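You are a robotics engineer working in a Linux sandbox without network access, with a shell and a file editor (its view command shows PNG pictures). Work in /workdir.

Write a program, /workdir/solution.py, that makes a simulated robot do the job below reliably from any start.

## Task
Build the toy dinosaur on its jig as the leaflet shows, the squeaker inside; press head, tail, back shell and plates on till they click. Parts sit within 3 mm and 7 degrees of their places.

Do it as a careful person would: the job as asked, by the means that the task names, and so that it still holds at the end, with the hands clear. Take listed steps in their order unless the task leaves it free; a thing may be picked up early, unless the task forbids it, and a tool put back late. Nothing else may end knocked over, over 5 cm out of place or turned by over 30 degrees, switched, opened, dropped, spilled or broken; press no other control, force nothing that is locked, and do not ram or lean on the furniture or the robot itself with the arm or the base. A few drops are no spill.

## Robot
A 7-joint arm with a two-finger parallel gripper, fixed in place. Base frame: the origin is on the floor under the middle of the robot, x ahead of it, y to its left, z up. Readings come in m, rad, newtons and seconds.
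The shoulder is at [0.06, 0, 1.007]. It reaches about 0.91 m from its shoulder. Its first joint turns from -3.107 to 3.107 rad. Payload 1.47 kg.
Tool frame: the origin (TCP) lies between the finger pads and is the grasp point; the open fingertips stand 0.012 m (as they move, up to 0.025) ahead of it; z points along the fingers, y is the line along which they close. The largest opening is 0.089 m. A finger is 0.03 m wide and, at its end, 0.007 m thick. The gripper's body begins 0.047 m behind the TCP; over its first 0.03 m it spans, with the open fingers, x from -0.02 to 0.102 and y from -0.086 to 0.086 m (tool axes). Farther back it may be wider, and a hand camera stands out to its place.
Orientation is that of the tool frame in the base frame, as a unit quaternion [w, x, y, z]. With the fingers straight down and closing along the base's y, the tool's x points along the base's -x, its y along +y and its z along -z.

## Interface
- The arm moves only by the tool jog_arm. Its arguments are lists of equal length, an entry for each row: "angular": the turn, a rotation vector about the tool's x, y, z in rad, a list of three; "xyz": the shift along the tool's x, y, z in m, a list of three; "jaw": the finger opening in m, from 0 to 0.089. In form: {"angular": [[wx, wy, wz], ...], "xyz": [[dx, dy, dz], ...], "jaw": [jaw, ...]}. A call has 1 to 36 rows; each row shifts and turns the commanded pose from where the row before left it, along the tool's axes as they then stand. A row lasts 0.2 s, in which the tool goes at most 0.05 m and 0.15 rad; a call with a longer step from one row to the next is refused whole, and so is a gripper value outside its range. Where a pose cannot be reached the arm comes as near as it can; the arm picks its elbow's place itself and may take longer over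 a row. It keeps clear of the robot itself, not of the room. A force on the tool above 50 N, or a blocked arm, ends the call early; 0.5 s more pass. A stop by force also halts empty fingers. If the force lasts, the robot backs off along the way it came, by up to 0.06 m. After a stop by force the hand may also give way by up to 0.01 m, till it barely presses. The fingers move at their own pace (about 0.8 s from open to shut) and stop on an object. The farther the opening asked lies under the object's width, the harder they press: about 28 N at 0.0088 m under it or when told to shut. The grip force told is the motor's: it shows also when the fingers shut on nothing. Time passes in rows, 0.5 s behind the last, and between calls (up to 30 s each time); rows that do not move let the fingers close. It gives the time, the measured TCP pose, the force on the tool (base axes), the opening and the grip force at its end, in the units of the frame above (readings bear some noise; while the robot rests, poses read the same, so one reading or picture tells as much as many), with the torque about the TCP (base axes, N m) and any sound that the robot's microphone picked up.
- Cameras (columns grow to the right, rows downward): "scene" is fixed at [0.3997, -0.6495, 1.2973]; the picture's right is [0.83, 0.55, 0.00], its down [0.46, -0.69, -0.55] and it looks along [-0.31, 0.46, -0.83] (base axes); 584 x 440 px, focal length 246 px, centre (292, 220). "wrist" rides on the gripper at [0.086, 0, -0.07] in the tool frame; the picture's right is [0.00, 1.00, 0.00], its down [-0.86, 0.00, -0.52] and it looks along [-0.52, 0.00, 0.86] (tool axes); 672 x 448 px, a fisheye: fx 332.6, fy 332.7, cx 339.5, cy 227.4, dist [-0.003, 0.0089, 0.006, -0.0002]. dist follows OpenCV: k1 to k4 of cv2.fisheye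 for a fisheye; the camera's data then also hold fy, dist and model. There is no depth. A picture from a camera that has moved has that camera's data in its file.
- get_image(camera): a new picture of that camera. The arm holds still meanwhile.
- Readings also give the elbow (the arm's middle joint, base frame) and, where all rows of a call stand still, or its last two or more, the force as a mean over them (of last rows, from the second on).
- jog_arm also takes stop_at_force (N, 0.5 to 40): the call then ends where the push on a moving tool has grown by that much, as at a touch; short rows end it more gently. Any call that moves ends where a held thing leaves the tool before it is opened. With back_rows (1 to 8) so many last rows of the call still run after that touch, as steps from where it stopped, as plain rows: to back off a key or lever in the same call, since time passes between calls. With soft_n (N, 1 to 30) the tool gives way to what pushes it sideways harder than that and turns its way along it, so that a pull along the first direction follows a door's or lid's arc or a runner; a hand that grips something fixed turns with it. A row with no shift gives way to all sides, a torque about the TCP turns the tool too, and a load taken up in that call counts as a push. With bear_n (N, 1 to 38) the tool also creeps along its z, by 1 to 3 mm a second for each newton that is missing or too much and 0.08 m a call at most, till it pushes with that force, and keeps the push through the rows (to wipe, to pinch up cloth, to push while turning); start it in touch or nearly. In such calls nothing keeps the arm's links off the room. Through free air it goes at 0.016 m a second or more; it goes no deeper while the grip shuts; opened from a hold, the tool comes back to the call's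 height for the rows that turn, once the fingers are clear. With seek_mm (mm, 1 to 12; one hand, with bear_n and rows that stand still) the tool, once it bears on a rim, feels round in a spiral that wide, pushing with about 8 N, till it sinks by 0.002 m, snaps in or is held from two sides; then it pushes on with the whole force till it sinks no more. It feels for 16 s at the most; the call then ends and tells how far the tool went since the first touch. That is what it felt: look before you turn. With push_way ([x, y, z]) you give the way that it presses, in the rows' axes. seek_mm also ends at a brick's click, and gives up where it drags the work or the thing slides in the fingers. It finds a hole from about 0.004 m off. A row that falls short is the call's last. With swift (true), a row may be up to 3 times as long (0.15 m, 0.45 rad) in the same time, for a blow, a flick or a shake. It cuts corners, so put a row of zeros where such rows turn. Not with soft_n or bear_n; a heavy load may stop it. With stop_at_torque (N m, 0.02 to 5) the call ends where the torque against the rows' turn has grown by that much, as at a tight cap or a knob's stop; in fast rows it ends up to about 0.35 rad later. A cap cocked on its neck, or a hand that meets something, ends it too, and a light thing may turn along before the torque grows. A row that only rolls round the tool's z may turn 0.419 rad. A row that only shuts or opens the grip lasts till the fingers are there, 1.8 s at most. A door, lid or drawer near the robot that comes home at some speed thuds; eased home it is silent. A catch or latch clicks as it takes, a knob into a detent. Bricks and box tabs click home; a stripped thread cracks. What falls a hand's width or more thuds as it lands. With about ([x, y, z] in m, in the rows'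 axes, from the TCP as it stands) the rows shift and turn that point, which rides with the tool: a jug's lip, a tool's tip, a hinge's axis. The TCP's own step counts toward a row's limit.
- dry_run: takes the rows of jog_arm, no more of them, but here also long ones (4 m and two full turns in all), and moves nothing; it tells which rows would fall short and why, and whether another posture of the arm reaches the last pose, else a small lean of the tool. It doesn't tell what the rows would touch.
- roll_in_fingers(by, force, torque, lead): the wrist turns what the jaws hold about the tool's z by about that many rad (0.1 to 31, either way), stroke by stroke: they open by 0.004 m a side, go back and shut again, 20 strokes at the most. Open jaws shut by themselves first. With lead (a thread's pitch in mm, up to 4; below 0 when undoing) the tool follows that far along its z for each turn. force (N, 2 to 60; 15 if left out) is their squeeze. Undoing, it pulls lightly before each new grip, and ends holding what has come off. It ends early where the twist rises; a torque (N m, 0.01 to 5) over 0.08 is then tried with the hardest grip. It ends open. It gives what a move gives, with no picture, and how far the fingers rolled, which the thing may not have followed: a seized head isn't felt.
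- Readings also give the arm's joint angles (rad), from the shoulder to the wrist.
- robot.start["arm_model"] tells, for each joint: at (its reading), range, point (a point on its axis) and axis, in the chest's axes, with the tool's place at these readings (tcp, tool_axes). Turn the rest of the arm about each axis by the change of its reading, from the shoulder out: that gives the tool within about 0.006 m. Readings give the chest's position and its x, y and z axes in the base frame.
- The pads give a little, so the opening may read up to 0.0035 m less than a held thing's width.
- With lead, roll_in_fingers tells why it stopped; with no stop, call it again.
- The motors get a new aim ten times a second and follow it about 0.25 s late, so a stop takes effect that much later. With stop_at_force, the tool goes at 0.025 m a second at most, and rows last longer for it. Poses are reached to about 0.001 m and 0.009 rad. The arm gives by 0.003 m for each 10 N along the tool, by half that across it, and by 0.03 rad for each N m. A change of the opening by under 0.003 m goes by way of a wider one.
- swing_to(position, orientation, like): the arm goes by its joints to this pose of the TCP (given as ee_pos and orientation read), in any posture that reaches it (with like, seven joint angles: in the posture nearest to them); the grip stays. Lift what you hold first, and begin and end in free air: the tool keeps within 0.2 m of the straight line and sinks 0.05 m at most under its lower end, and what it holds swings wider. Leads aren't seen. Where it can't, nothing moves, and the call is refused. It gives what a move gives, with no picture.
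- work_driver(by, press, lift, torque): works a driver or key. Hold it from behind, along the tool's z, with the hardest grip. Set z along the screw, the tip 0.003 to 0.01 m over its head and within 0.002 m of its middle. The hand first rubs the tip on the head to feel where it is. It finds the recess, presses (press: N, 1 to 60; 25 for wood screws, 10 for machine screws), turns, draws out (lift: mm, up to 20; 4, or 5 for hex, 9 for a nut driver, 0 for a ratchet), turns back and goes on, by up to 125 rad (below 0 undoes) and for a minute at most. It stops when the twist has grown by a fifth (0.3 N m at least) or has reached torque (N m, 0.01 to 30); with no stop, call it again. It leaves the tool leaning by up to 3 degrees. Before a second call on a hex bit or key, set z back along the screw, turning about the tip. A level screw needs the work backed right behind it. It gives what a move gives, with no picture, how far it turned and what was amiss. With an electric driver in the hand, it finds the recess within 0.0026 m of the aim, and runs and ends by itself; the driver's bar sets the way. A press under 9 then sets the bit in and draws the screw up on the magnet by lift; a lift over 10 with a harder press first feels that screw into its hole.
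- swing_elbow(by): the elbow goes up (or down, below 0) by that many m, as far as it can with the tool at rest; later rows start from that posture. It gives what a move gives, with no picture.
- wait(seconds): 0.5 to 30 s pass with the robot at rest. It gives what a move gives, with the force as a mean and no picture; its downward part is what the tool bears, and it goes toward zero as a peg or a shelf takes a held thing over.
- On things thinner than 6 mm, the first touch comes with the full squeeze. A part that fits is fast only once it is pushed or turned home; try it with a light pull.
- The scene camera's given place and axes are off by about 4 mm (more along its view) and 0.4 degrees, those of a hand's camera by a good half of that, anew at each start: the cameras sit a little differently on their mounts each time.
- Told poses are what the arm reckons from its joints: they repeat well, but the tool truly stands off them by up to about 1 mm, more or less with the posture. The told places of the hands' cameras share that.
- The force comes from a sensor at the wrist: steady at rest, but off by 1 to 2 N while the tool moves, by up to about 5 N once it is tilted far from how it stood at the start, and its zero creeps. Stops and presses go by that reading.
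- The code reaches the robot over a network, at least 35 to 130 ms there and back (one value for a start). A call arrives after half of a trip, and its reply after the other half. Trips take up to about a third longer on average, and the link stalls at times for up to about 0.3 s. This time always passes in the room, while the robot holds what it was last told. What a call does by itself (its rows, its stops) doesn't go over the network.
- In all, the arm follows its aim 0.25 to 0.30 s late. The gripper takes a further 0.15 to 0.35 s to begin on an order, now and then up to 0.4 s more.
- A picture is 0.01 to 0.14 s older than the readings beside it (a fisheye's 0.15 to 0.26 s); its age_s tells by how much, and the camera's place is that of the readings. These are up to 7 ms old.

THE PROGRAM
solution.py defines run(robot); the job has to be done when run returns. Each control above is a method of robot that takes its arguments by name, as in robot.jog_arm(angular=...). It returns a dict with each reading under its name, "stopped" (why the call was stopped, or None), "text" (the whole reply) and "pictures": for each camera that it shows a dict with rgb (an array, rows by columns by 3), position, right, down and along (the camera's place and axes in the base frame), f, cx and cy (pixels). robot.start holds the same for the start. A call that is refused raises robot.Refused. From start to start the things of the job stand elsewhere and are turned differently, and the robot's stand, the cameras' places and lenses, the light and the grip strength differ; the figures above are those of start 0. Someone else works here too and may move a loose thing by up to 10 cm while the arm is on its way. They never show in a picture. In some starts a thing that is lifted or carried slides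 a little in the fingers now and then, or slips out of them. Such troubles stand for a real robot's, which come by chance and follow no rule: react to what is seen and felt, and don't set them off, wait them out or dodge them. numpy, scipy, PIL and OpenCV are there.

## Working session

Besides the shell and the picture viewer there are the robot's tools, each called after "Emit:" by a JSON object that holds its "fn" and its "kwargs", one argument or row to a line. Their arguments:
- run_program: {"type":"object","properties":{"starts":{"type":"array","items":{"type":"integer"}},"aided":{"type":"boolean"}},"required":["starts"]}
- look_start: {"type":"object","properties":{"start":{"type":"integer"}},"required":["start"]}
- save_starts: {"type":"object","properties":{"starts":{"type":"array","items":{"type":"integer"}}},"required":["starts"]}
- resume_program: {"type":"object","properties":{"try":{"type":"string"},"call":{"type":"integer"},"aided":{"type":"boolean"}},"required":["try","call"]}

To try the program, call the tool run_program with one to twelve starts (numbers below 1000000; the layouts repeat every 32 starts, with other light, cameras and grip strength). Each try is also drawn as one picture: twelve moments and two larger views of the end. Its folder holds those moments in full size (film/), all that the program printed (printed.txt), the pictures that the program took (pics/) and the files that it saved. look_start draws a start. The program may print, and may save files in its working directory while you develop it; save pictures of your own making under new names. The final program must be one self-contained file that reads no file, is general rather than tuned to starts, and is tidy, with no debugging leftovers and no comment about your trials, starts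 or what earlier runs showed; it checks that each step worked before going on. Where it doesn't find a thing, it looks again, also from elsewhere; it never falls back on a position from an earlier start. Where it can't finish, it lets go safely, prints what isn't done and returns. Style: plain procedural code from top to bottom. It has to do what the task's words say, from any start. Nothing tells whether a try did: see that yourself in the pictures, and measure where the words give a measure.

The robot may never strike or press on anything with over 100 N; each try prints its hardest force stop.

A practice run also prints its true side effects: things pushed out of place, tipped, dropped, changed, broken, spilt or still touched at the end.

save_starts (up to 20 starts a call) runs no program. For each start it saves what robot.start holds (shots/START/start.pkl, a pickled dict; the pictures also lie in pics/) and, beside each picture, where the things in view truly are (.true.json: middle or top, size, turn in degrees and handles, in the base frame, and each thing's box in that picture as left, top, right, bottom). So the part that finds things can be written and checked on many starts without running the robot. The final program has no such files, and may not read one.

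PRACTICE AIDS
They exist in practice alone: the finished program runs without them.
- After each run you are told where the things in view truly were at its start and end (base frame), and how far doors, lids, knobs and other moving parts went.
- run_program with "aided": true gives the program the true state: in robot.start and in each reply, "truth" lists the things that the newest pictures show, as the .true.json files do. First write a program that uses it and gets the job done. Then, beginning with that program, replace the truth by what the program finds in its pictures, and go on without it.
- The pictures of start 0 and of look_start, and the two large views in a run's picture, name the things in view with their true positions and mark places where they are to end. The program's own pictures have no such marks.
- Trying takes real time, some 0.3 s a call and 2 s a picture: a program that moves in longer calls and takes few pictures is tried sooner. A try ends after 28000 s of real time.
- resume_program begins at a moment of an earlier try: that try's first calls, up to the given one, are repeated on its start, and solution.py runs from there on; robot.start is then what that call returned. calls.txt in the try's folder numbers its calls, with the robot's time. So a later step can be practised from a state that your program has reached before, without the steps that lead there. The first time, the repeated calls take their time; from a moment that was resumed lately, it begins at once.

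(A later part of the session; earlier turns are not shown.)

Emit:
{"fn": "run_program", "kwargs": {
  "starts": [471,472,473,474,475,476,477,478,479,480,481,482]
}}

```text
start 471: the program ran to its end; ended at 925 s after 694 calls; force stops 0; side effects: none; picture: runs/044_start471/film.png
truly, at the start (base frame, m): figure jig middle [0.421, -0.077, 0.75], turned -71.0 degrees; cream belly shell middle [0.335, 0.379, 0.761], turned 7.0 degrees; dinosaur leg middle [0.463, -0.254, 0.76], turned 127.0 degrees; dinosaur leg middle [0.455, -0.495, 0.754], turned 47.0 degrees; dinosaur leg middle [0.532, -0.558, 0.754], turned 135.0 degrees; dinosaur leg middle [0.34, -0.315, 0.754], turned -93.0 degrees; black squeaker middle [0.382, -0.403, 0.758], turned 162.0 degrees; dinosaur head middle [0.653, 0.241, 0.755], turned -57.0 degrees; dinosaur tail middle [0.409, 0.248, 0.759], turned 113.0 degrees; teal back shell middle [0.482, 0.296, 0.765], turned 100.0 degrees; small red back plate middle [0.601, -0.2, 0.754], turned 24.0 degrees; medium red back plate middle [0.566, -0.128, 0.758], turned -29.0 degrees; large red back plate middle [0.518, -0.305, 0.769], turned -90.0 degrees; medium red back plate middle [0.507, -0.501, 0.758], turned 52.0 degrees; small red back plate middle [0.704, -0.56, 0.754], turned 14.0 degrees; white parts board middle [0.46, -0.305, 0.749], turned -90.0 degrees
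truly, at the end (base frame, m): figure jig middle [0.421, -0.077, 0.75], turned -71.0 degrees; dinosaur leg middle [0.45, -0.102, 0.768], turned 47.0 degrees; dinosaur head middle [0.396, -0.008, 0.809], turned -70.0 degrees; dinosaur tail middle [0.446, -0.147, 0.809], turned -71.0 degrees; teal back shell middle [0.421, -0.076, 0.824], turned -71.0 degrees; small red back plate middle [0.406, -0.035, 0.847], turned -71.0 degrees; medium red back plate middle [0.413, -0.055, 0.853], turned -71.0 degrees; large red back plate middle [0.421, -0.076, 0.856], turned -71.0 degrees; medium red back plate middle [0.428, -0.098, 0.853], turned 110.0 degrees; small red back plate middle [0.435, -0.118, 0.847], turned 110.0 degrees; dinosaur leaflet middle [0.765, -0.083, 0.873], turned -82.0 degrees; white parts board middle [0.46, -0.305, 0.749], turned -90.0 degrees
The dinosaur is built.

start 472: the program ran to its end; ended at 923 s after 673 calls; force stops 0; side effects: none; picture: runs/044_start472/film.png
truly, at the start (base frame, m): figure jig middle [0.446, 0.275, 0.75], turned 42.0 degrees; cream belly shell middle [0.113, 0.545, 0.763], turned 61.0 degrees; dinosaur leg middle [0.405, 0.097, 0.754], turned -135.0 degrees; dinosaur leg middle [0.641, 0.26, 0.754], turned 22.0 degrees; dinosaur leg middle [0.695, -0.034, 0.757], turned -87.0 degrees; dinosaur leg middle [0.444, 0.134, 0.754], turned -160.0 degrees; black squeaker middle [0.545, 0.201, 0.752], turned 166.0 degrees; dinosaur head middle [0.182, 0.459, 0.759], turned -164.0 degrees; dinosaur tail middle [0.232, 0.302, 0.755], turned -56.0 degrees; teal back shell middle [0.4, 0.538, 0.761], turned -47.0 degrees; small red back plate middle [0.839, 0.201, 0.754], turned 16.0 degrees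; medium red back plate middle [0.521, 0.161, 0.758], turned -149.0 degrees; large red back plate middle [0.688, 0.115, 0.769], turned -45.0 degrees; medium red back plate middle [0.891, 0.061, 0.758], turned 154.0 degrees; small red back plate middle [0.781, 0.025, 0.754], turned -164.0 degrees; white parts board middle [0.647, 0.074, 0.749], turned -45.0 degrees
truly, at the end (base frame, m): figure jig middle [0.446, 0.275, 0.75], turned 42.0 degrees; cream belly shell middle [0.446, 0.275, 0.791], turned 42.0 degrees; dinosaur leg middle [0.459, 0.312, 0.768], turned -104.0 degrees; dinosaur leg middle [0.41, 0.264, 0.768], turned -142.0 degrees; dinosaur head middle [0.392, 0.227, 0.809], turned 42.0 degrees; dinosaur tail middle [0.502, 0.326, 0.809], turned 42.0 degrees; teal back shell middle [0.446, 0.275, 0.824], turned -138.0 degrees; small red back plate middle [0.413, 0.246, 0.847], turned 41.0 degrees; medium red back plate middle [0.463, 0.29, 0.853], turned -139.0 degrees; large red back plate middle [0.446, 0.275, 0.856], turned 41.0 degrees; medium red back plate middle [0.428, 0.26, 0.853], turned -138.0 degrees; small red back plate middle [0.479, 0.304, 0.847], turned 41.0 degrees
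The dinosaur is built.

start 473: the program ran to its end; ended at 906 s after 617 calls; force stops 0; side effects: none; picture: runs/044_start473/film.png
truly, at the start (base frame, m): figure jig middle [0.499, 0.293, 0.75], turned -45.0 degrees; cream belly shell middle [0.178, 0.402, 0.759], turned -79.0 degrees; dinosaur leg middle [0.771, 0.003, 0.754], turned 77.0 degrees; dinosaur leg middle [0.423, 0.162, 0.754], turned -84.0 degrees; dinosaur leg middle [0.626, -0.006, 0.751], turned -37.0 degrees; dinosaur leg middle [0.561, 0.385, 0.754], turned 87.0 degrees; black squeaker middle [0.659, 0.253, 0.752], turned -47.0 degrees; dinosaur head middle [0.333, 0.25, 0.755], turned -151.0 degrees; dinosaur tail middle [0.445, 0.715, 0.755], turned 121.0 degrees; teal back shell middle [0.274, 0.542, 0.765], turned -174.0 degrees; small red back plate middle [0.634, 0.099, 0.76], turned 11.0 degrees; medium red back plate middle [0.614, 0.339, 0.758], turned -101.0 degrees; medium red back plate middle [0.886, -0.054, 0.758], turned -142.0 degrees; small red back plate middle [0.851, 0.051, 0.754], turned -11.0 degrees; white parts board middle [0.682, 0.109, 0.749], turned -45.0 degrees
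truly, at the end (base frame, m): figure jig middle [0.499, 0.293, 0.75], turned -45.0 degrees; cream belly shell middle [0.499, 0.293, 0.791], turned -45.0 degrees; dinosaur leg middle [0.509, 0.256, 0.768], turned 110.0 degrees; dinosaur leg middle [0.464, 0.306, 0.768], turned -74.0 degrees; dinosaur head middle [0.448, 0.344, 0.809], turned -45.0 degrees; dinosaur tail middle [0.552, 0.24, 0.809], turned -45.0 degrees; teal back shell middle [0.499, 0.293, 0.824], turned 135.0 degrees; small red back plate middle [0.468, 0.324, 0.847], turned -47.0 degrees; medium red back plate middle [0.515, 0.277, 0.853], turned -46.0 degrees; large red back plate middle [0.499, 0.293, 0.856], turned -46.0 degrees; medium red back plate middle [0.482, 0.31, 0.853], turned 135.0 degrees; small red back plate middle [0.53, 0.262, 0.847], turned 134.0 degrees; dinosaur leaflet middle [0.702, 0.441, 0.873], turned -46.0 degrees
The dinosaur is built.

start 474: the program ran to its end; ended at 1007 s after 651 calls; force stops 0; side effects: none; picture: runs/044_start474/film.png
truly, at the start (base frame, m): figure jig middle [0.429, -0.043, 0.75], turned 174.0 degrees; cream belly shell middle [0.319, 0.323, 0.761], turned -171.0 degrees; dinosaur leg middle [0.437, -0.481, 0.754], turned 71.0 degrees; dinosaur leg middle [0.584, -0.093, 0.754], turned 59.0 degrees; dinosaur leg middle [0.485, -0.537, 0.754], turned 140.0 degrees; dinosaur leg middle [0.445, -0.151, 0.754], turned 42.0 degrees; black squeaker middle [0.303, -0.256, 0.752], turned -70.0 degrees; dinosaur head middle [0.639, 0.067, 0.755], turned 89.0 degrees; dinosaur tail middle [0.31, 0.22, 0.755], turned 115.0 degrees; teal back shell middle [0.673, 0.283, 0.761], turned -113.0 degrees; small red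 back plate middle [0.637, -0.157, 0.754], turned 138.0 degrees; medium red back plate middle [0.55, -0.131, 0.758], turned 9.0 degrees; large red back plate middle [0.518, -0.305, 0.769], turned -90.0 degrees; medium red back plate middle [0.486, -0.348, 0.764], turned -134.0 degrees; small red back plate middle [0.565, -0.428, 0.745], turned -26.0 degrees; white parts board middle [0.46, -0.305, 0.749], turned -90.0 degrees
truly, at the end (base frame, m): figure jig middle [0.429, -0.043, 0.75], turned 174.0 degrees; cream belly shell middle [0.428, -0.043, 0.791], turned 174.0 degrees; dinosaur leg middle [0.397, -0.02, 0.768], turned 37.0 degrees; dinosaur leg middle [0.464, -0.031, 0.768], turned 50.0 degrees; dinosaur head middle [0.501, -0.05, 0.809], turned 174.0 degrees; dinosaur tail middle [0.354, -0.035, 0.809], turned 174.0 degrees; teal back shell middle [0.429, -0.043, 0.824], turned 174.0 degrees; small red back plate middle [0.473, -0.047, 0.847], turned 173.0 degrees; medium red back plate middle [0.406, -0.04, 0.853], turned -6.0 degrees; large red back plate middle [0.429, -0.043, 0.856], turned -6.0 degrees; medium red back plate middle [0.452, -0.045, 0.853], turned -5.0 degrees; small red back plate middle [0.385, -0.038, 0.847], turned 174.0 degrees; dinosaur leaflet middle [0.803, -0.034, 0.873], turned -100.0 degrees; white parts board middle [0.459, -0.305, 0.749], turned -90.0 degrees
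The leg has slipped out of the fingers.
The dinosaur is built.

start 475: the program ran to its end; ended at 909 s after 637 calls; force stops 0; side effects: none; picture: runs/044_start475/film.png
truly, at the start (base frame, m): figure jig middle [0.421, -0.057, 0.75], turned -81.0 degrees; cream belly shell middle [0.253, 0.229, 0.759], turned -116.0 degrees; dinosaur leg middle [0.631, -0.332, 0.754], turned 26.0 degrees; dinosaur leg middle [0.28, -0.324, 0.754], turned -64.0 degrees; dinosaur leg middle [0.557, -0.002, 0.754], turned -179.0 degrees; dinosaur leg middle [0.422, -0.565, 0.754], turned -3.0 degrees; black squeaker middle [0.286, -0.379, 0.752], turned 155.0 degrees; dinosaur head middle [0.309, -0.136, 0.755], turned 103.0 degrees; dinosaur tail middle [0.652, 0.299, 0.755], turned 129.0 degrees; teal back shell middle [0.387, 0.3, 0.765], turned -52.0 degrees; large red back plate middle [0.468, -0.305, 0.769], turned -90.0 degrees; medium red back plate middle [0.568, -0.335, 0.758], turned 63.0 degrees; small red back plate middle [0.628, -0.461, 0.754], turned -131.0 degrees; white parts board middle [0.41, -0.305, 0.749], turned -90.0 degrees
truly, at the end (base frame, m): figure jig middle [0.421, -0.057, 0.75], turned -81.0 degrees; cream belly shell middle [0.421, -0.057, 0.791], turned -80.0 degrees; dinosaur leg middle [0.446, -0.087, 0.768], turned -127.0 degrees; dinosaur head middle [0.409, 0.014, 0.809], turned -80.0 degrees; dinosaur tail middle [0.434, -0.131, 0.809], turned -80.0 degrees; teal back shell middle [0.421, -0.057, 0.824], turned 100.0 degrees; small red back plate middle [0.414, -0.013, 0.847], turned 99.0 degrees; medium red back plate middle [0.417, -0.034, 0.853], turned -79.0 degrees; large red back plate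 middle [0.421, -0.057, 0.856], turned -81.0 degrees; medium red back plate middle [0.425, -0.079, 0.853], turned 101.0 degrees; small red back plate middle [0.429, -0.1, 0.847], turned -81.0 degrees; dinosaur leaflet middle [0.699, -0.067, 0.873], turned -89.0 degrees; white parts board middle [0.41, -0.305, 0.749], turned -90.0 degrees
The dinosaur is built.

start 476: the program ran to its end; ended at 983 s after 662 calls; force stops 0; side effects: none; picture: runs/044_start476/film.png
truly, at the start (base frame, m): figure jig middle [0.421, 0.16, 0.75], turned -171.0 degrees; cream belly shell middle [0.14, 0.482, 0.763], turned 47.0 degrees; dinosaur leg middle [0.533, 0.079, 0.754], turned 49.0 degrees; dinosaur leg middle [0.652, 0.271, 0.754], turned 46.0 degrees; dinosaur leg middle [0.763, -0.015, 0.76], turned 48.0 degrees; dinosaur leg middle [0.704, -0.045, 0.76], turned 6.0 degrees; black squeaker middle [0.671, 0.223, 0.752], turned 103.0 degrees; dinosaur head middle [0.245, 0.334, 0.759], turned -63.0 degrees; dinosaur tail middle [0.587, 0.326, 0.755], turned -68.0 degrees; teal back shell middle [0.265, 0.507, 0.765], turned -70.0 degrees; medium red back plate middle [0.725, 0.173, 0.745], turned -100.0 degrees; large red back plate middle [0.723, 0.08, 0.769], turned -45.0 degrees; medium red back plate middle [0.777, 0.026, 0.766], turned -45.0 degrees; small red back plate middle [0.899, 0.119, 0.754], turned 91.0 degrees; tray of dinosaur shells middle [0.251, 0.431, 0.747], turned -67.0 degrees
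truly, at the end (base frame, m): figure jig middle [0.421, 0.16, 0.75], turned -171.0 degrees; cream belly shell middle [0.42, 0.16, 0.791], turned -171.0 degrees; dinosaur leg middle [0.451, 0.181, 0.768], turned 60.0 degrees; dinosaur leg middle [0.384, 0.174, 0.768], turned 120.0 degrees; dinosaur head middle [0.492, 0.172, 0.809], turned -171.0 degrees; dinosaur tail middle [0.346, 0.148, 0.809], turned -171.0 degrees; teal back shell middle [0.42, 0.161, 0.824], turned -171.0 degrees; small red back plate middle [0.464, 0.167, 0.847], turned 9.0 degrees; medium red back plate middle [0.397, 0.157, 0.853], turned 7.0 degrees; large red back plate middle [0.42, 0.161, 0.856], turned 9.0 degrees; medium red back plate middle [0.443, 0.164, 0.853], turned 9.0 degrees; small red back plate middle [0.377, 0.154, 0.847], turned -172.0 degrees; white parts board middle [0.683, 0.039, 0.749], turned -45.0 degrees
The dinosaur is built.

start 477: the program ran to its end; ended at 1039 s after 733 calls; force stops 0; side effects: none; picture: runs/044_start477/film.png
truly, at the start (base frame, m): figure jig middle [0.525, -0.266, 0.75], turned -171.0 degrees; cream belly shell middle [0.394, 0.253, 0.763], turned -102.0 degrees; dinosaur leg middle [0.381, -0.537, 0.76], turned -21.0 degrees; dinosaur leg middle [0.351, -0.456, 0.754], turned 16.0 degrees; dinosaur leg middle [0.4, -0.448, 0.76], turned 138.0 degrees; dinosaur leg middle [0.576, -0.682, 0.754], turned 131.0 degrees; black squeaker middle [0.295, -0.241, 0.752], turned -126.0 degrees; dinosaur head middle [0.537, 0.105, 0.759], turned 67.0 degrees; dinosaur tail middle [0.308, 0.008, 0.755], turned -4.0 degrees; teal back shell middle [0.505, 0.23, 0.766], turned -175.0 degrees; small red back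 plate middle [0.35, -0.251, 0.754], turned 80.0 degrees; medium red back plate middle [0.571, -0.336, 0.745], turned -96.0 degrees; large red back plate middle [0.518, -0.455, 0.769], turned -90.0 degrees; medium red back plate middle [0.583, -0.43, 0.758], turned 24.0 degrees; white parts board middle [0.46, -0.455, 0.749], turned -90.0 degrees
truly, at the end (base frame, m): figure jig middle [0.525, -0.266, 0.75], turned -171.0 degrees; cream belly shell middle [0.525, -0.266, 0.791], turned -171.0 degrees; dinosaur leg middle [0.489, -0.252, 0.768], turned 26.0 degrees; dinosaur head middle [0.597, -0.255, 0.809], turned -171.0 degrees; dinosaur tail middle [0.451, -0.278, 0.809], turned -170.0 degrees; teal back shell middle [0.526, -0.266, 0.824], turned -171.0 degrees; small red back plate middle [0.482, -0.272, 0.847], turned -170.0 degrees; medium red back plate middle [0.548, -0.262, 0.853], turned -171.0 degrees; large red back plate middle [0.526, -0.266, 0.856], turned -171.0 degrees; medium red back plate middle [0.503, -0.269, 0.853], turned -172.0 degrees; small red back plate middle [0.569, -0.259, 0.847], turned -170.0 degrees; dinosaur leaflet middle [0.751, -0.202, 0.873], turned -88.0 degrees; white parts board middle [0.458, -0.456, 0.749], turned -90.0 degrees
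The dinosaur is built.

start 478: the program ran to its end; ended at 938 s after 653 calls; force stops 0; side effects: none; picture: runs/044_start478/film.png
truly, at the start (base frame, m): figure jig middle [0.375, -0.074, 0.75], turned 86.0 degrees; cream belly shell middle [0.405, 0.193, 0.763], turned -130.0 degrees; dinosaur leg middle [0.498, -0.519, 0.754], turned 30.0 degrees; dinosaur leg middle [0.452, -0.45, 0.76], turned 175.0 degrees; dinosaur leg middle [0.556, -0.115, 0.754], turned 93.0 degrees; dinosaur leg middle [0.403, -0.21, 0.754], turned -66.0 degrees; black squeaker middle [0.332, -0.361, 0.752], turned -37.0 degrees; dinosaur head middle [0.598, -0.033, 0.755], turned 64.0 degrees; dinosaur tail middle [0.476, 0.071, 0.759], turned -160.0 degrees; teal back shell middle [0.653, 0.243, 0.761], turned 110.0 degrees; small red back plate middle [0.581, -0.201, 0.754], turned 108.0 degrees; medium red back plate middle [0.62, -0.146, 0.758], turned -99.0 degrees; large red back plate middle [0.518, -0.355, 0.769], turned -90.0 degrees; medium red back plate middle [0.436, -0.585, 0.758], turned -137.0 degrees; small red back plate middle [0.477, -0.414, 0.76], turned 104.0 degrees; white parts board middle [0.46, -0.355, 0.749], turned -90.0 degrees
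truly, at the end (base frame, m): figure jig middle [0.375, -0.074, 0.75], turned 86.0 degrees; cream belly shell middle [0.375, -0.074, 0.791], turned 86.0 degrees; dinosaur leg middle [0.396, -0.042, 0.768], turned 73.0 degrees; dinosaur leg middle [0.358, -0.039, 0.768], turned 101.0 degrees; dinosaur leg middle [0.388, -0.109, 0.768], turned -59.0 degrees; dinosaur head middle [0.37, -0.147, 0.809], turned 86.0 degrees; dinosaur tail middle [0.38, 0.001, 0.809], turned 86.0 degrees; teal back shell middle [0.375, -0.075, 0.824], turned 86.0 degrees; small red back plate middle [0.372, -0.118, 0.847], turned -94.0 degrees; medium red back plate middle [0.376, -0.052, 0.853], turned 87.0 degrees; large red back plate middle [0.375, -0.075, 0.856], turned 87.0 degrees; medium red back plate middle [0.373, -0.098, 0.853], turned -94.0 degrees; small red back plate middle [0.378, -0.031, 0.847], turned 86.0 degrees; dinosaur leaflet middle [0.788, -0.131, 0.873], turned -84.0 degrees; white parts board middle [0.46, -0.355, 0.749], turned -90.0 degrees
The tail has slipped out of the fingers.
The dinosaur is built.

start 479: the program ran to its end; ended at 793 s after 579 calls; force stops 0; side effects: none; picture: runs/044_start479/film.png
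truly, at the start (base frame, m): figure jig middle [0.474, 0.3, 0.75], turned -55.0 degrees; cream belly shell middle [0.19, 0.404, 0.759], turned 134.0 degrees; dinosaur leg middle [0.539, 0.079, 0.754], turned -63.0 degrees; dinosaur leg middle [0.688, 0.344, 0.754], turned 128.0 degrees; dinosaur leg middle [0.808, 0.146, 0.754], turned -130.0 degrees; dinosaur leg middle [0.377, 0.237, 0.754], turned 135.0 degrees; black squeaker middle [0.612, 0.169, 0.758], turned -40.0 degrees; dinosaur head middle [0.258, 0.758, 0.755], turned -74.0 degrees; dinosaur tail middle [0.279, 0.283, 0.755], turned 114.0 degrees; teal back shell middle [0.455, 0.534, 0.761], turned 140.0 degrees; small red back plate middle [0.698, 0.295, 0.754], turned 89.0 degrees; medium red back plate middle [0.492, 0.418, 0.758], turned -130.0 degrees; large red back plate middle [0.688, 0.186, 0.769], turned -45.0 degrees; medium red back plate middle [0.905, 0.079, 0.758], turned 57.0 degrees; small red back plate middle [0.694, 0.114, 0.76], turned 93.0 degrees; white parts board middle [0.647, 0.145, 0.749], turned -45.0 degrees
truly, at the end (base frame, m): figure jig middle [0.474, 0.3, 0.75], turned -55.0 degrees; dinosaur head middle [0.432, 0.359, 0.809], turned -55.0 degrees; dinosaur tail middle [0.517, 0.239, 0.809], turned -54.0 degrees; teal back shell middle [0.473, 0.3, 0.824], turned 125.0 degrees; small red back plate middle [0.499, 0.264, 0.847], turned 124.0 degrees; medium red back plate middle [0.46, 0.319, 0.853], turned 126.0 degrees; large red back plate middle [0.473, 0.3, 0.856], turned -55.0 degrees; medium red back plate middle [0.487, 0.281, 0.853], turned 125.0 degrees; small red back plate middle [0.448, 0.336, 0.847], turned -54.0 degrees
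The dinosaur is built.

start 480: the program ran to its end; ended at 845 s after 626 calls; force stops 0; side effects: none; picture: runs/044_start480/film.png
truly, at the start (base frame, m): figure jig middle [0.41, -0.195, 0.75], turned -90.0 degrees; cream belly shell middle [0.378, 0.177, 0.763], turned -81.0 degrees; dinosaur leg middle [0.54, -0.151, 0.754], turned 140.0 degrees; dinosaur leg middle [0.293, -0.297, 0.754], turned -76.0 degrees; dinosaur leg middle [0.583, -0.644, 0.754], turned -153.0 degrees; dinosaur leg middle [0.254, -0.251, 0.754], turned 8.0 degrees; black squeaker middle [0.442, -0.589, 0.752], turned 140.0 degrees; dinosaur head middle [0.291, -0.127, 0.755], turned -153.0 degrees; dinosaur tail middle [0.254, 0.135, 0.755], turned 116.0 degrees; teal back shell middle [0.46, 0.187, 0.765], turned -87.0 degrees; small red back plate middle [0.493, -0.255, 0.754], turned -90.0 degrees; medium red back plate middle [0.492, -0.303, 0.758], turned -144.0 degrees; large red back plate middle [0.468, -0.455, 0.769], turned -90.0 degrees; medium red back plate middle [0.619, -0.431, 0.758], turned -116.0 degrees; small red back plate middle [0.565, -0.57, 0.754], turned -137.0 degrees; white parts board middle [0.41, -0.455, 0.749], turned -90.0 degrees
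truly, at the end (base frame, m): figure jig middle [0.41, -0.195, 0.75], turned -90.0 degrees; cream belly shell middle [0.41, -0.195, 0.791], turned -90.0 degrees; dinosaur leg middle [0.394, -0.161, 0.768], turned 171.0 degrees; dinosaur head middle [0.409, -0.122, 0.809], turned -89.0 degrees; dinosaur tail middle [0.41, -0.27, 0.809], turned -90.0 degrees; teal back shell middle [0.41, -0.194, 0.824], turned 90.0 degrees; small red back plate middle [0.41, -0.15, 0.847], turned 90.0 degrees; medium red back plate middle [0.41, -0.171, 0.853], turned 90.0 degrees; large red back plate middle [0.41, -0.194, 0.856], turned -90.0 degrees; medium red back plate middle [0.41, -0.217, 0.853], turned -90.0 degrees; small red back plate middle [0.41, -0.238, 0.847], turned -90.0 degrees; dinosaur leaflet middle [0.69, -0.146, 0.873], turned -93.0 degrees; white parts board middle [0.41, -0.455, 0.749], turned -90.0 degrees
The dinosaur is built.

start 481: the program ran to its end; ended at 922 s after 639 calls; force stops 0; side effects: none; picture: runs/044_start481/film.png
truly, at the start (base frame, m): figure jig middle [0.534, 0.187, 0.75], turned -45.0 degrees; cream belly shell middle [0.263, 0.519, 0.763], turned -177.0 degrees; dinosaur leg middle [0.63, 0.322, 0.754], turned 19.0 degrees; dinosaur leg middle [0.758, 0.219, 0.754], turned 110.0 degrees; dinosaur leg middle [0.472, 0.118, 0.754], turned 139.0 degrees; dinosaur leg middle [0.785, 0.064, 0.757], turned -125.0 degrees; black squeaker middle [0.48, 0.023, 0.752], turned 19.0 degrees; dinosaur head middle [0.359, 0.44, 0.759], turned -18.0 degrees; dinosaur tail middle [0.452, 0.33, 0.759], turned -88.0 degrees; teal back shell middle [0.284, 0.234, 0.761], turned 105.0 degrees; medium red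 back plate middle [0.626, 0.379, 0.758], turned -176.0 degrees; large red back plate middle [0.757, 0.036, 0.769], turned -44.0 degrees; medium red back plate middle [0.761, -0.134, 0.745], turned 45.0 degrees; tray of dinosaur shells middle [0.355, 0.388, 0.747], turned -46.0 degrees
truly, at the end (base frame, m): figure jig middle [0.534, 0.187, 0.75], turned -45.0 degrees; cream belly shell middle [0.534, 0.187, 0.791], turned -46.0 degrees; dinosaur leg middle [0.544, 0.15, 0.768], turned 8.0 degrees; dinosaur head middle [0.483, 0.239, 0.809], turned -46.0 degrees; dinosaur tail middle [0.586, 0.134, 0.809], turned -45.0 degrees; teal back shell middle [0.534, 0.188, 0.824], turned 134.0 degrees; small red back plate middle [0.564, 0.156, 0.847], turned 132.0 degrees; medium red back plate middle [0.55, 0.171, 0.853], turned 134.0 degrees; large red back plate middle [0.534, 0.188, 0.856], turned -46.0 degrees; medium red back plate middle [0.518, 0.204, 0.853], turned 134.0 degrees; small red back plate middle [0.503, 0.219, 0.847], turned -45.0 degrees; tray of dinosaur shells middle [0.355, 0.388, 0.747], turned -46.0 degrees
The dinosaur is built.

start 482: the program ran to its end; ended at 813 s after 591 calls; force stops 0; side effects: none; picture: runs/044_start482/film.png
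truly, at the start (base frame, m): figure jig middle [0.46, -0.045, 0.75], turned -90.0 degrees; cream belly shell middle [0.437, 0.279, 0.763], turned 161.0 degrees; dinosaur leg middle [0.547, 0.022, 0.754], turned -151.0 degrees; dinosaur leg middle [0.352, -0.128, 0.754], turned -90.0 degrees; dinosaur leg middle [0.63, -0.508, 0.754], turned -161.0 degrees; dinosaur leg middle [0.557, -0.282, 0.757], turned 141.0 degrees; black squeaker middle [0.63, -0.23, 0.752], turned 173.0 degrees; dinosaur head middle [0.333, -0.017, 0.755], turned 65.0 degrees; dinosaur tail middle [0.623, 0.354, 0.755], turned -37.0 degrees; teal back shell middle [0.31, 0.127, 0.761], turned -54.0 degrees; small red back plate middle [0.429, -0.236, 0.76], turned -177.0 degrees; medium red back plate middle [0.572, -0.091, 0.758], turned 145.0 degrees; large red back plate middle [0.518, -0.305, 0.769], turned -90.0 degrees; medium red back plate middle [0.542, -0.376, 0.764], turned -54.0 degrees; small red back plate middle [0.561, -0.521, 0.754], turned -35.0 degrees; dinosaur leaflet middle [0.774, -0.036, 0.873], turned -92.0 degrees
truly, at the end (base frame, m): figure jig middle [0.46, -0.045, 0.75], turned -90.0 degrees; cream belly shell middle [0.461, -0.045, 0.791], turned -90.0 degrees; dinosaur leg middle [0.445, -0.011, 0.768], turned 164.0 degrees; dinosaur head middle [0.46, 0.027, 0.809], turned -89.0 degrees; dinosaur tail middle [0.461, -0.12, 0.809], turned -89.0 degrees; teal back shell middle [0.461, -0.045, 0.824], turned 90.0 degrees; small red back plate middle [0.46, -0.001, 0.847], turned 90.0 degrees; medium red back plate middle [0.461, -0.068, 0.853], turned 90.0 degrees; large red back plate middle [0.461, -0.045, 0.856], turned -90.0 degrees; medium red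 back plate middle [0.461, -0.022, 0.853], turned -90.0 degrees; small red back plate middle [0.461, -0.089, 0.847], turned 89.0 degrees; dinosaur leaflet middle [0.774, -0.036, 0.873], turned -92.0 degrees; white parts board middle [0.46, -0.305, 0.749], turned -90.0 degrees
The dinosaur is built.
```

```bash
cd /workdir; rm -rf src_v9; cp -r src src_v9; grep -E "FAILED|BLOCKED|pop|LOST|away|NOROUTE|NO VIEW|NONE|plan_drag|STOPPED|near" runs/044*/trace.txt | cut -c6-200 | head -70; grep -h END runs/044*/trace.txt; grep -A12 "inspect small \[ 70" runs/044_start471/trace.txt | cut -c1-170 | head -40
```

```text
044_start471/trace.txt:588s c437 v83 sits small plate near [ 0.3 -0.3 -0.9] 0.6 cs0.97
044_start471/trace.txt:605s c450 v85 sits small plate near [ 0.7 -0.2 -1. ] 0.5 cs0.97
044_start471/trace.txt:622s c463 v87 sits small plate near [ 0.7 -0.1 -1. ] -0.1 cs0.98
044_start474/trace.txt:189s c122 v26 STOPPED the held thing left the tool; the commanded pose is now the measured one
044_start474/trace.txt:189s c122 v26 travel FAILED miss 1.0 goal [399.7 -20.3 839.6] j [-0.1 -0.   0.   2.4  0.   1.   0. ] at [-0.2 -0.   0.1  2.4  0.   1.   0. ]
044_start474/trace.txt:190s c123 v26 STOPPED stopped in row 1: the held thing left the tool; the commanded pose is now the measured one
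044_start474/trace.txt:190s c123 v26 give_up LOST leg
044_start475/trace.txt:408s c281 v57 locate FAILED belly
044_start475/trace.txt:408s c281 v57 deliver FAILED gap 18.0
044_start477/trace.txt:750s c538 v108 STOPPED stopped in row 1: the held thing left the tool; the commanded pose is now the measured one
044_start477/trace.txt:761s c548 v110 plan_drag [ 11.5 -19.9   0. ] tilt 0 c0.1
044_start478/trace.txt:452s c317 v63 STOPPED stopped in row 1: the held thing left the tool; the commanded pose is now the measured one
044_start478/trace.txt:453s c318 v63 give_up LOST tail
044_start480/trace.txt:382s c277 v57 locate FAILED belly
044_start480/trace.txt:382s c277 v57 deliver FAILED gap 18.1
925s c694 v133 END cpu 112.061102002 MB 356 [('small plate', 1.25)]
923s c673 v130 END cpu 143.558409355 MB 354 [('tail', 0.25), ('medium plate', 0.25), ('small plate', 0.25)]
906s c617 v118 END cpu 142.276632662 MB 352 []
1007s c650 v128 END cpu 166.857619851 MB 357 [('leg', 1), ('leg', 0.25)]
909s c637 v125 END cpu 109.391255256 MB 352 [('head', 1)]
983s c660 v125 END cpu 154.557963205 MB 353 [('medium plate', 0.5)]
1039s c732 v140 END cpu 174.003940766 MB 351 [('head', 1), ('medium plate', 1.75), ('small plate', 0.25)]
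938s c653 v128 END cpu 141.233660376 MB 352 [('tail', 1.25)]
793s c579 v115 END cpu 142.858101286 MB 352 []
845s c625 v121 END cpu 111.247005416 MB 357 [('head', 1)]
922s c639 v122 END cpu 174.9015575 MB 352 [('medium plate', 0.5)]
813s c591 v115 END cpu 114.829763983 MB 349 []
528s c393 v78 inspect small [ 707.  -563.8  754.5] r0.07 -> small plate [ 703.7 -561.5  754.4] q0.79 L2 h15 views 2
528s c393 v78 plan_step small plate c10.1(p2.2 q2.7) y2.5 s-12 d4 t58/60 m7
545s c402 v79 come_down floor 0.0 miss [-0.3  0.2 -0.5]
550s c406 v79 pick_up True gap 15.9/15.8
557s c412 v80 aim hand q0.52 [-1.7  0.  -1.6] [-5.7 -0.2 -0.4] goal [-0.9 -0.3  0.1]
562s c416 v81 aim hand q0.62 [-0.6  0.5 -0.1] [ 0.7 -0.8 -3.7] goal [-1.1 -0.4  0.1]
567s c420 v81 set_in ok short -2.0 F[-1.5, -1.6, 0.8] 3N:16.2 5N:0.0 8N:0.7
580s c430 v81 press small plate False 3N:12.7 6N:0.2
588s c437 v83 sits small plate near [ 0.3 -0.3 -0.9] 0.6 cs0.97
597s c443 v83 press small plate False 3N:11.7 6N:0.1
605s c450 v85 sits small plate near [ 0.7 -0.2 -1. ] 0.5 cs0.97
614s c456 v85 press small plate False 3N:11.5 6N:0.6
622s c463 v87 sits small plate near [ 0.7 -0.1 -1. ] -0.1 cs0.98
```

```bash
cd /workdir && sed -n '/^622s/,/^760s/p' runs/044_start471/trace.txt | cut -c1-170 | head -24; echo; grep -n "head" runs/044_start477/trace.txt | cut -c1-170 | head -20; echo; awk -F's ' '$1>690 && $1<900' runs/044_start477/trace.txt | cut -c1-170; for s in 475 480; do grep -B3 -A3 "locate FAILED" runs/044_start$s/trace.txt | cut -c1-170; done
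```

```text
622s c463 v87 sits small plate near [ 0.7 -0.1 -1. ] -0.1 cs0.98
628s c469 v89 inspect small [ 434.8 -118.4  844.9] r0.16 -> small plate [ 435.6 -120.4  845. ] q0.76 L3 h110 views 2
638s c475 v91 inspect small [ 435.6 -120.4  845. ] r0.07 -> small plate [ 435.5 -120.2  844.5] q0.79 L7 h109 views 2
638s c475 v91 plan_step small plate STAGE-slot c5.6(p0.7 q0.0) y0 s6 d4 t7/0 m7
657s c485 v92 pick_up True gap 9.9/10.0
660s c489 v93 aim hand q0.81 [-0.1 -0.1 -0.6] [-0.  -0.   0.1] goal [-0.8  0.5  0.1]
665s c493 v94 aim hand q0.79 [ 0.4 -0.3 -0.3] [-0.   0.2 -0.1] goal [-1.   0.4  0.2]
668s c495 v94 set_in ok short 0.1 F[0.5, -0.2, 0.0] 3N:14.5
679s c505 v96 inspect small [ 518.2 -343.6  762.7] r0.07 -> small plate [ 517.  -344.4  760.6] q0.78 L0 h90 views 2
691s c511 v98 sits back home [0.7 0.8 0.8] 0.1 cs0.93
691s c511 v98 plan_step small plate c2.7(p0.6 q0.1) y0 s0 d2 t0/0 m7
703s c518 v99 come_down floor 0.0 miss [ 0.4 -0.2  1. ]
707s c521 v99 pick_up True gap 9.9/10.0
711s c525 v100 aim hand q0.76 [-0.5  0.8 -0.9] [0.5 1.  0.6] goal [-0.2  0.4 -0.1]
716s c529 v101 aim hand q0.83 [ 0.2  0.2 -0.1] [0.1 0.1 0.4] goal [-0.   0.4  0. ]
719s c531 v101 HEARD snap
719s c531 v101 set_in ok short 0.7 F[0.4, -1.0, -0.2] 3N:14.3
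730s c541 v103 sits small plate home [-0.5  0.2  0.8] 1.1 cs0.96
739s c548 v105 inspect medium [ 507.9 -502.   758. ] r0.07 -> medium plate [ 507.6 -501.8  757.9] q0.82 L0 h52 views 2
739s c548 v105 plan_step medium plate c0.8(p0.1 q0.1) y0 s8 d7 t0/0 m7
750s c555 v106 come_down floor 0.0 miss [0.7 0.3 0.4]
754s c558 v106 pick_up True gap 9.9/10.0
760s c563 v107 aim hand q0.81 [ 0.   0.9 -0.1] [ 0.2 -0.5  0.4] goal [-0.3  0.1 -0. ]

55:372s c264 v55 inspect head [533.9 104.2 758.9] r0.07 -> head [536.3 104.7 759. ] q0.74 L0 h-112 views 2
56:372s c264 v55 plan_step head STAGE-upright c7.8(p0.2 q0.1) y4 s0 d6 t10/10 m7
59:401s c275 v58 inspect head [536.3 104.7 759. ] r0.07 -> head [452.6 119.6 759. ] q0.72 L0 h-125 views 2
60:407s c281 v60 inspect head [536.3 104.7 759. ] r0.16 -> head [452.9 119.6 758.9] q0.81 L0 h-125 views 2
61:415s c287 v62 inspect head [452.9 119.6 758.9] r0.07 -> head [454. 120. 759.] q0.78 L0 h-125 views 2
62:415s c287 v62 plan_step head c1.8(p0.1 q1.4) y0 s-6 d5 t0/0 m7
69:459s c317 v65 press head True 3N:6.8 6N:1.3 9N:4.4
70:466s c324 v67 sits head home [-0.2  0.3 -0.4] 0.1 cs0.80
85:539s c377 v77 sits head home [ 0.1  0.2 -0.2] -0.1 cs0.83
176:1039s c732 v140 END cpu 174.003940766 MB 351 [('head', 1), ('medium plate', 1.75), ('small plate', 0.25)]

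699s c500 v101 come_down floor 0.0 miss [ 0.2 -0.9 -0.2]
702s c503 v101 pick_up True gap 10.0/10.0
707s c507 v102 aim hand q0.82 [ 0.2  0.  -0.8] [1.8 0.1 0.2] goal [-0.   0.1  0. ]
712s c511 v103 aim hand q0.82 [ 0.2 -0.1 -0.2] [ 0.1  1.  -0.1] goal [ 0.2 -0.2  0.3]
715s c513 v103 HEARD snap
715s c513 v103 set_in ok short -0.1 F[-0.5, -0.2, 0.4] 3N:14.9
726s c523 v105 sits large plate home [-0.5 -0.2 -0.3] 0.5 cs0.95
732s c529 v107 inspect medium [ 570.3 -335.6  744.9] r0.07 -> medium plate [ 570.1 -336.1  744.9] q0.85 L90 h84 views 2
732s c529 v107 plan_step medium plate STAGE-lying c23.2(p4.7 q0.5) y6 s0 d3 t0/0 m7
742s c533 v108 has_stayed True [ 0.2 -0.3  1. ]
750s c538 v108 STOPPED stopped in row 1: the held thing left the tool; the commanded pose is now the measured one
754s c541 v108 pick_up False gap 0.0/36.0
761s c548 v110 inspect medium [ 570.3 -336.4  745.9] r0.07 -> medium plate [ 576.6 -337.3  744.9] q0.82 L90 h95 views 2
761s c548 v110 plan_step medium plate STAGE-lying c21.6(p1.6 q0.5) y6 s0 d3 t0/0 m7
761s c548 v110 plan_drag [ 11.5 -19.9   0. ] tilt 0 c0.1
782s c554 v110 stroke_over  3N:5.6 moved 22 F[-1.0, 1.6, 4.3]
789s c561 v112 inspect medium [ 576.6 -337.3  744.9] r0.07 -> medium plate [ 589.4 -356.5  744.9] q0.84 L90 h-85 views 2
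789s c561 v112 plan_step medium plate STAGE-lying c18.9(p0.9 q0.3) y2.5 s0 d2 t0/0 m7
810s c568 v113 come_down floor 0.0 miss [-0.1  0.2  0.6]
814s c572 v113 pick_up True gap 19.2/19.2
821s c577 v114 aim hand q0.57 [-1.   0.8 -1.6] [ 0.4 -0.4 -0.4] goal [0. 0. 0.]
838s c590 v116 inspect medium [ 527.5 -117.5  744.9] r0.07 -> medium plate [ 526.2 -116.9  744.9] q0.82 L90 h-105 views 2
838s c590 v116 plan_step medium plate STAGE-slot c13.9(p4.8 q0.3) y2.5 s-12 d2 t60/30 m7
859s c601 v117 come_down floor -0.1 miss [-0.5 -0.1  0.1]
863s c605 v117 pick_up True gap 19.2/19.2
872s c611 v118 aim hand q0.76 [ 0.8 -0.3  0.4] [1.1 1.6 1.3] goal [-1.8 -0.4 -0.1]
876s c615 v119 aim hand q0.77 [ 0.5  0.1 -0.1] [-0.1  1.2 -0.2] goal [-1.8 -0.6 -0.1]
879s c617 v119 set_in ok short 0.4 F[-0.5, -0.3, 0.6] 3N:14.3
891s c627 v121 inspect medium [ 515.7 -380.1  766.4] r0.07 -> medium plate [ 516.7 -381.3  767. ] q0.78 L0 h92 views 2
891s c627 v121 plan_step medium plate c1.3(p0.3 q0.3) y0 s8 d7 t0/0 m7
380s c265 v55 plan_step head c3.3(p0.3 q1.5) y0 s8 d3 t30/30 m7
392s c269 v56 has_stayed True [-0.2  0.  -1. ]
401s c275 v56 pick_up True gap 18.0/18.3
408s c281 v57 locate FAILED belly
408s c281 v57 aim hand q0.58 [ 0.1  0.8 -0.2] [ 0.2 -0.2  1.2] goal None
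408s c281 v57 deliver FAILED gap 18.0
415s c287 v59 aim hand q0.69 [ 0.5 -0.4 -0. ] [-0.   0.1 -0.1] goal [0. 0. 0.]
356s c262 v55 inspect head [ 290.9 -127.3  754.9] r0.07 -> head [ 291.8 -126.1  754.8] q0.87 L0 h27 views 2
356s c262 v55 plan_step head c3.9(p1.0 q1.5) y0 s8 d3 t30/30 m7
378s c272 v56 pick_up True gap 18.1/18.3
382s c277 v57 locate FAILED belly
382s c277 v57 aim hand q0.59 [-0.5  0.5 -0.7] [0.2 0.4 0.5] goal None
382s c277 v57 deliver FAILED gap 18.1
392s c285 v59 aim hand q0.68 [-0.6 -0.9 -0.1] [ 0.1  0.  -0. ] goal [0. 0. 0.]
```

```bash
cd /workdir && grep -n "def contour" -A42 src/c_vision.py; grep -l "locate FAILED" runs/0[34]*/trace.txt | wc -l; grep -H -A1 "locate FAILED" runs/04*/trace.txt | cut -c6-150; cat dev/t29.py | cut -c1-220; grep -n "LOG\['views'\].append" dev/trace.py | cut -c200-420
```

```text
150:def contour(shape, T, view, screens=(), spacing=2.5, most=450):
151-    """Points along the visible edges of a shape, with their pixels and outward normals in the picture."""
152-    eye = carry(inverse(T), camera_of(view)[:3, 3])
153-    ends = shape["points"][shape["edges"]]
154-    facing = np.einsum("ijk,ik->ij", shape["sides"], unit(eye - ends.mean(1)))
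155-    outline = facing[:, 0] * facing[:, 1] < 0
156-    index = np.flatnonzero(outline | (shape["sharp"] & (facing.max(1) > 0.15)))
157-    uv = pixels(view, carry(T, ends[index]))
158-    course = np.concatenate([[0], np.cumsum(np.minimum(np.linalg.norm(uv[:, 1] - uv[:, 0], axis=1), 400))])
159-    marks = np.arange(spacing / 2, course[-1], max(spacing, course[-1] / most))
160-    slot = np.searchsorted(course, marks) - 1
161-    edge, share = index[slot], (marks - course[slot]) / (course[slot + 1] - course[slot])
162-    points = ends[edge, 0] + share[:, None] * (ends[edge, 1] - ends[edge, 0])
163-    along = unit(ends[edge, 1] - ends[edge, 0])
164-    out = unit(np.cross(along, points - eye))
165-    out *= np.where(np.einsum("ij,ij->i", out, shape["sides"][edge].sum(1)) < 0, -1, 1)[:, None]
166-    placed = carry(T, points)
167-    uv = pixels(view, placed)
168-    normal = unit(pixels(view, carry(T, points + 1e-4 * along)) - uv)[:, ::-1] * [1, -1]
169-    aside = pixels(view, carry(T, points + 1e-4 * out)) - uv
170-    normal *= np.where(np.einsum("ij,ij->i", normal, aside) < 0, -1, 1)[:, None]
171-    size = np.array(view["rgb"].shape[1::-1])
172-    keep = np.all((uv > 6) & (uv < size - 7), 1) & (np.linalg.norm(uv - view["centre"], axis=1) < view["focal"][0])
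173-    keep[keep] = ~behind_hand(view, placed[keep])
174-    keep[keep] = ~hidden(points[keep] + 0.1 * MM * out[keep], eye, shape["triangles"])
175-    for other, other_T in screens:
176-        into = inverse(other_T)
177-        from_eye, middle = carry(into @ T, eye), other["middle"]
178-        seen = carry(into, placed)
179-        near = keep & (np.linalg.norm(np.cross(unit(seen - from_eye), middle - from_eye), axis=1) < other["radius"])
180-        if near.any():
181-            keep[near] = ~hidden(seen[near], from_eye, other["triangles"], 0.3 * MM)
182-    return {"points": placed[keep], "uv": uv[keep], "normal": normal[keep], "outline": outline[edge[keep]],
183-            "colour": shape["colour"], "length": keep.sum() * max(spacing, course[-1] / most)}
184-
185-
186-def edge_scores(view, line, reach):
187-    """How well each step along each contour point's normal looks like the shape's edge."""
188-    steps = np.arange(-reach - 3, reach + 3.01, 0.5)
189-    spots = line["uv"][:, None] + steps[:, None] * line["normal"][:, None]
190-    tangent = (line["normal"][:, ::-1] * [1, -1])[:, None]
191-    tones = sum(sample(view["tones"], spots + k * tangent) for k in (-1, 0, 1)) / 3
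192-    slope = np.linalg.norm(tones[:, 2:] - tones[:, :-2], axis=2)[:, 5:-5]
12
040_start437/trace.txt:1056s c717 v140 locate FAILED belly
040_start437/trace.txt-1056s c717 v140 sits back away [-0.2 -0.1  0.1] 0.0 cs-1.00
040_start437/trace.txt:1063s c723 v142 locate FAILED belly
040_start437/trace.txt-1063s c723 v142 sits back away [-0.2 -0.1  0.1] 0.0 cs-1.00

040_start440/trace.txt:841s c607 v118 locate FAILED back
040_start440/trace.txt-841s c607 v118 aim hand q0.65 [ 1.5 -0.1 -1.3] [ 0.5 -0.6  0.2] goal None

040_start446/trace.txt:1087s c590 v130 locate FAILED jig
040_start446/trace.txt-1087s c590 v130 aim hand q0.63 [-0.   0.6 -0.5] [-0.1  0.1 -0.1] goal None

040_start446/trace.txt:1542s c777 v176 locate FAILED jig
040_start446/trace.txt-1542s c777 v176 aim hand q0.62 [ 0.5  0.5 -0.1] [ 0.1  0.1 -0.1] goal None

040_start446/trace.txt:1636s c834 v190 locate FAILED jig
040_start446/trace.txt-1636s c834 v190 aim hand q0.60 [0.7 0.6 0.1] [ 0.1  0.4 -0.2] goal None

040_start446/trace.txt:1718s c886 v202 locate FAILED jig
040_start446/trace.txt-1718s c886 v202 aim hand q0.61 [0.5 0.7 0.1] [ 0.1  0.2 -0.2] goal None

041_start437/trace.txt:929s c598 v115 locate FAILED back
041_start437/trace.txt-929s c598 v115 aim hand q0.76 [ 0.3 -0.1 -0.4] [0.1 0.7 0. ] truth [-0.2 -0.7 -0.3] L2 goal None

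042_start448/trace.txt:425s c277 v57 locate FAILED belly
042_start448/trace.txt-425s c277 v57 aim hand q0.59 [-0.4 -0.7 -0.6] [-0.7  0.2 -0.8] goal None

043_start468/trace.txt:414s c276 v57 locate FAILED belly
043_start468/trace.txt-414s c276 v57 aim hand q0.37 [-2.  -0.1  0.4] [0.3 0.4 0.7] goal None

044_start475/trace.txt:408s c281 v57 locate FAILED belly
044_start475/trace.txt-408s c281 v57 aim hand q0.58 [ 0.1  0.8 -0.2] [ 0.2 -0.2  1.2] goal None

044_start480/trace.txt:382s c277 v57 locate FAILED belly
044_start480/trace.txt-382s c277 v57 aim hand q0.59 [-0.5  0.5 -0.7] [0.2 0.4 0.5] goal None
exec(open('/workdir/dev/carry.py').read())
C=[c for c in carries(sys.argv[2].split(',')) if not c['stage']]; tags=sorted({c['tag'] for c in C}); R=[]
for c in C:
    if tags.index(c['tag'])%2!=int(sys.argv[1]): continue
    try: part,b,V=load(c)
    except ValueError: continue
    qs=[]
    for v in V:
        state.update(v['state']); measure_in_hand(part,v,members(b)); scr=[(part['shape'],state['tool']@part['in_hand'])]
        others=members(t for t in toy() if not any(t is o for o in b))
        qs.append(fit(members(b),[v],[.001,.001,.0006,.001,.001,.01],widths=(5,3,2,1.5,1,1),screens=others+scr)[1])
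        qs.append(fit(members(b[:1]),[v],[.001,.001,.0006,.001,.001,.01],widths=(5,3,2,1.5,1,1),screens=others+scr+members(b[1:]))[1])
    R.append((c['tag'],c['kind'],len(b),int(re.search(r' s(-?\d+)',c['plan']).group(1)),c['views'],qs))
pickle.dump(R,open(f'/tmp/r29_{sys.argv[1]}.pkl','wb'))
G['last'].get('truth')})
```

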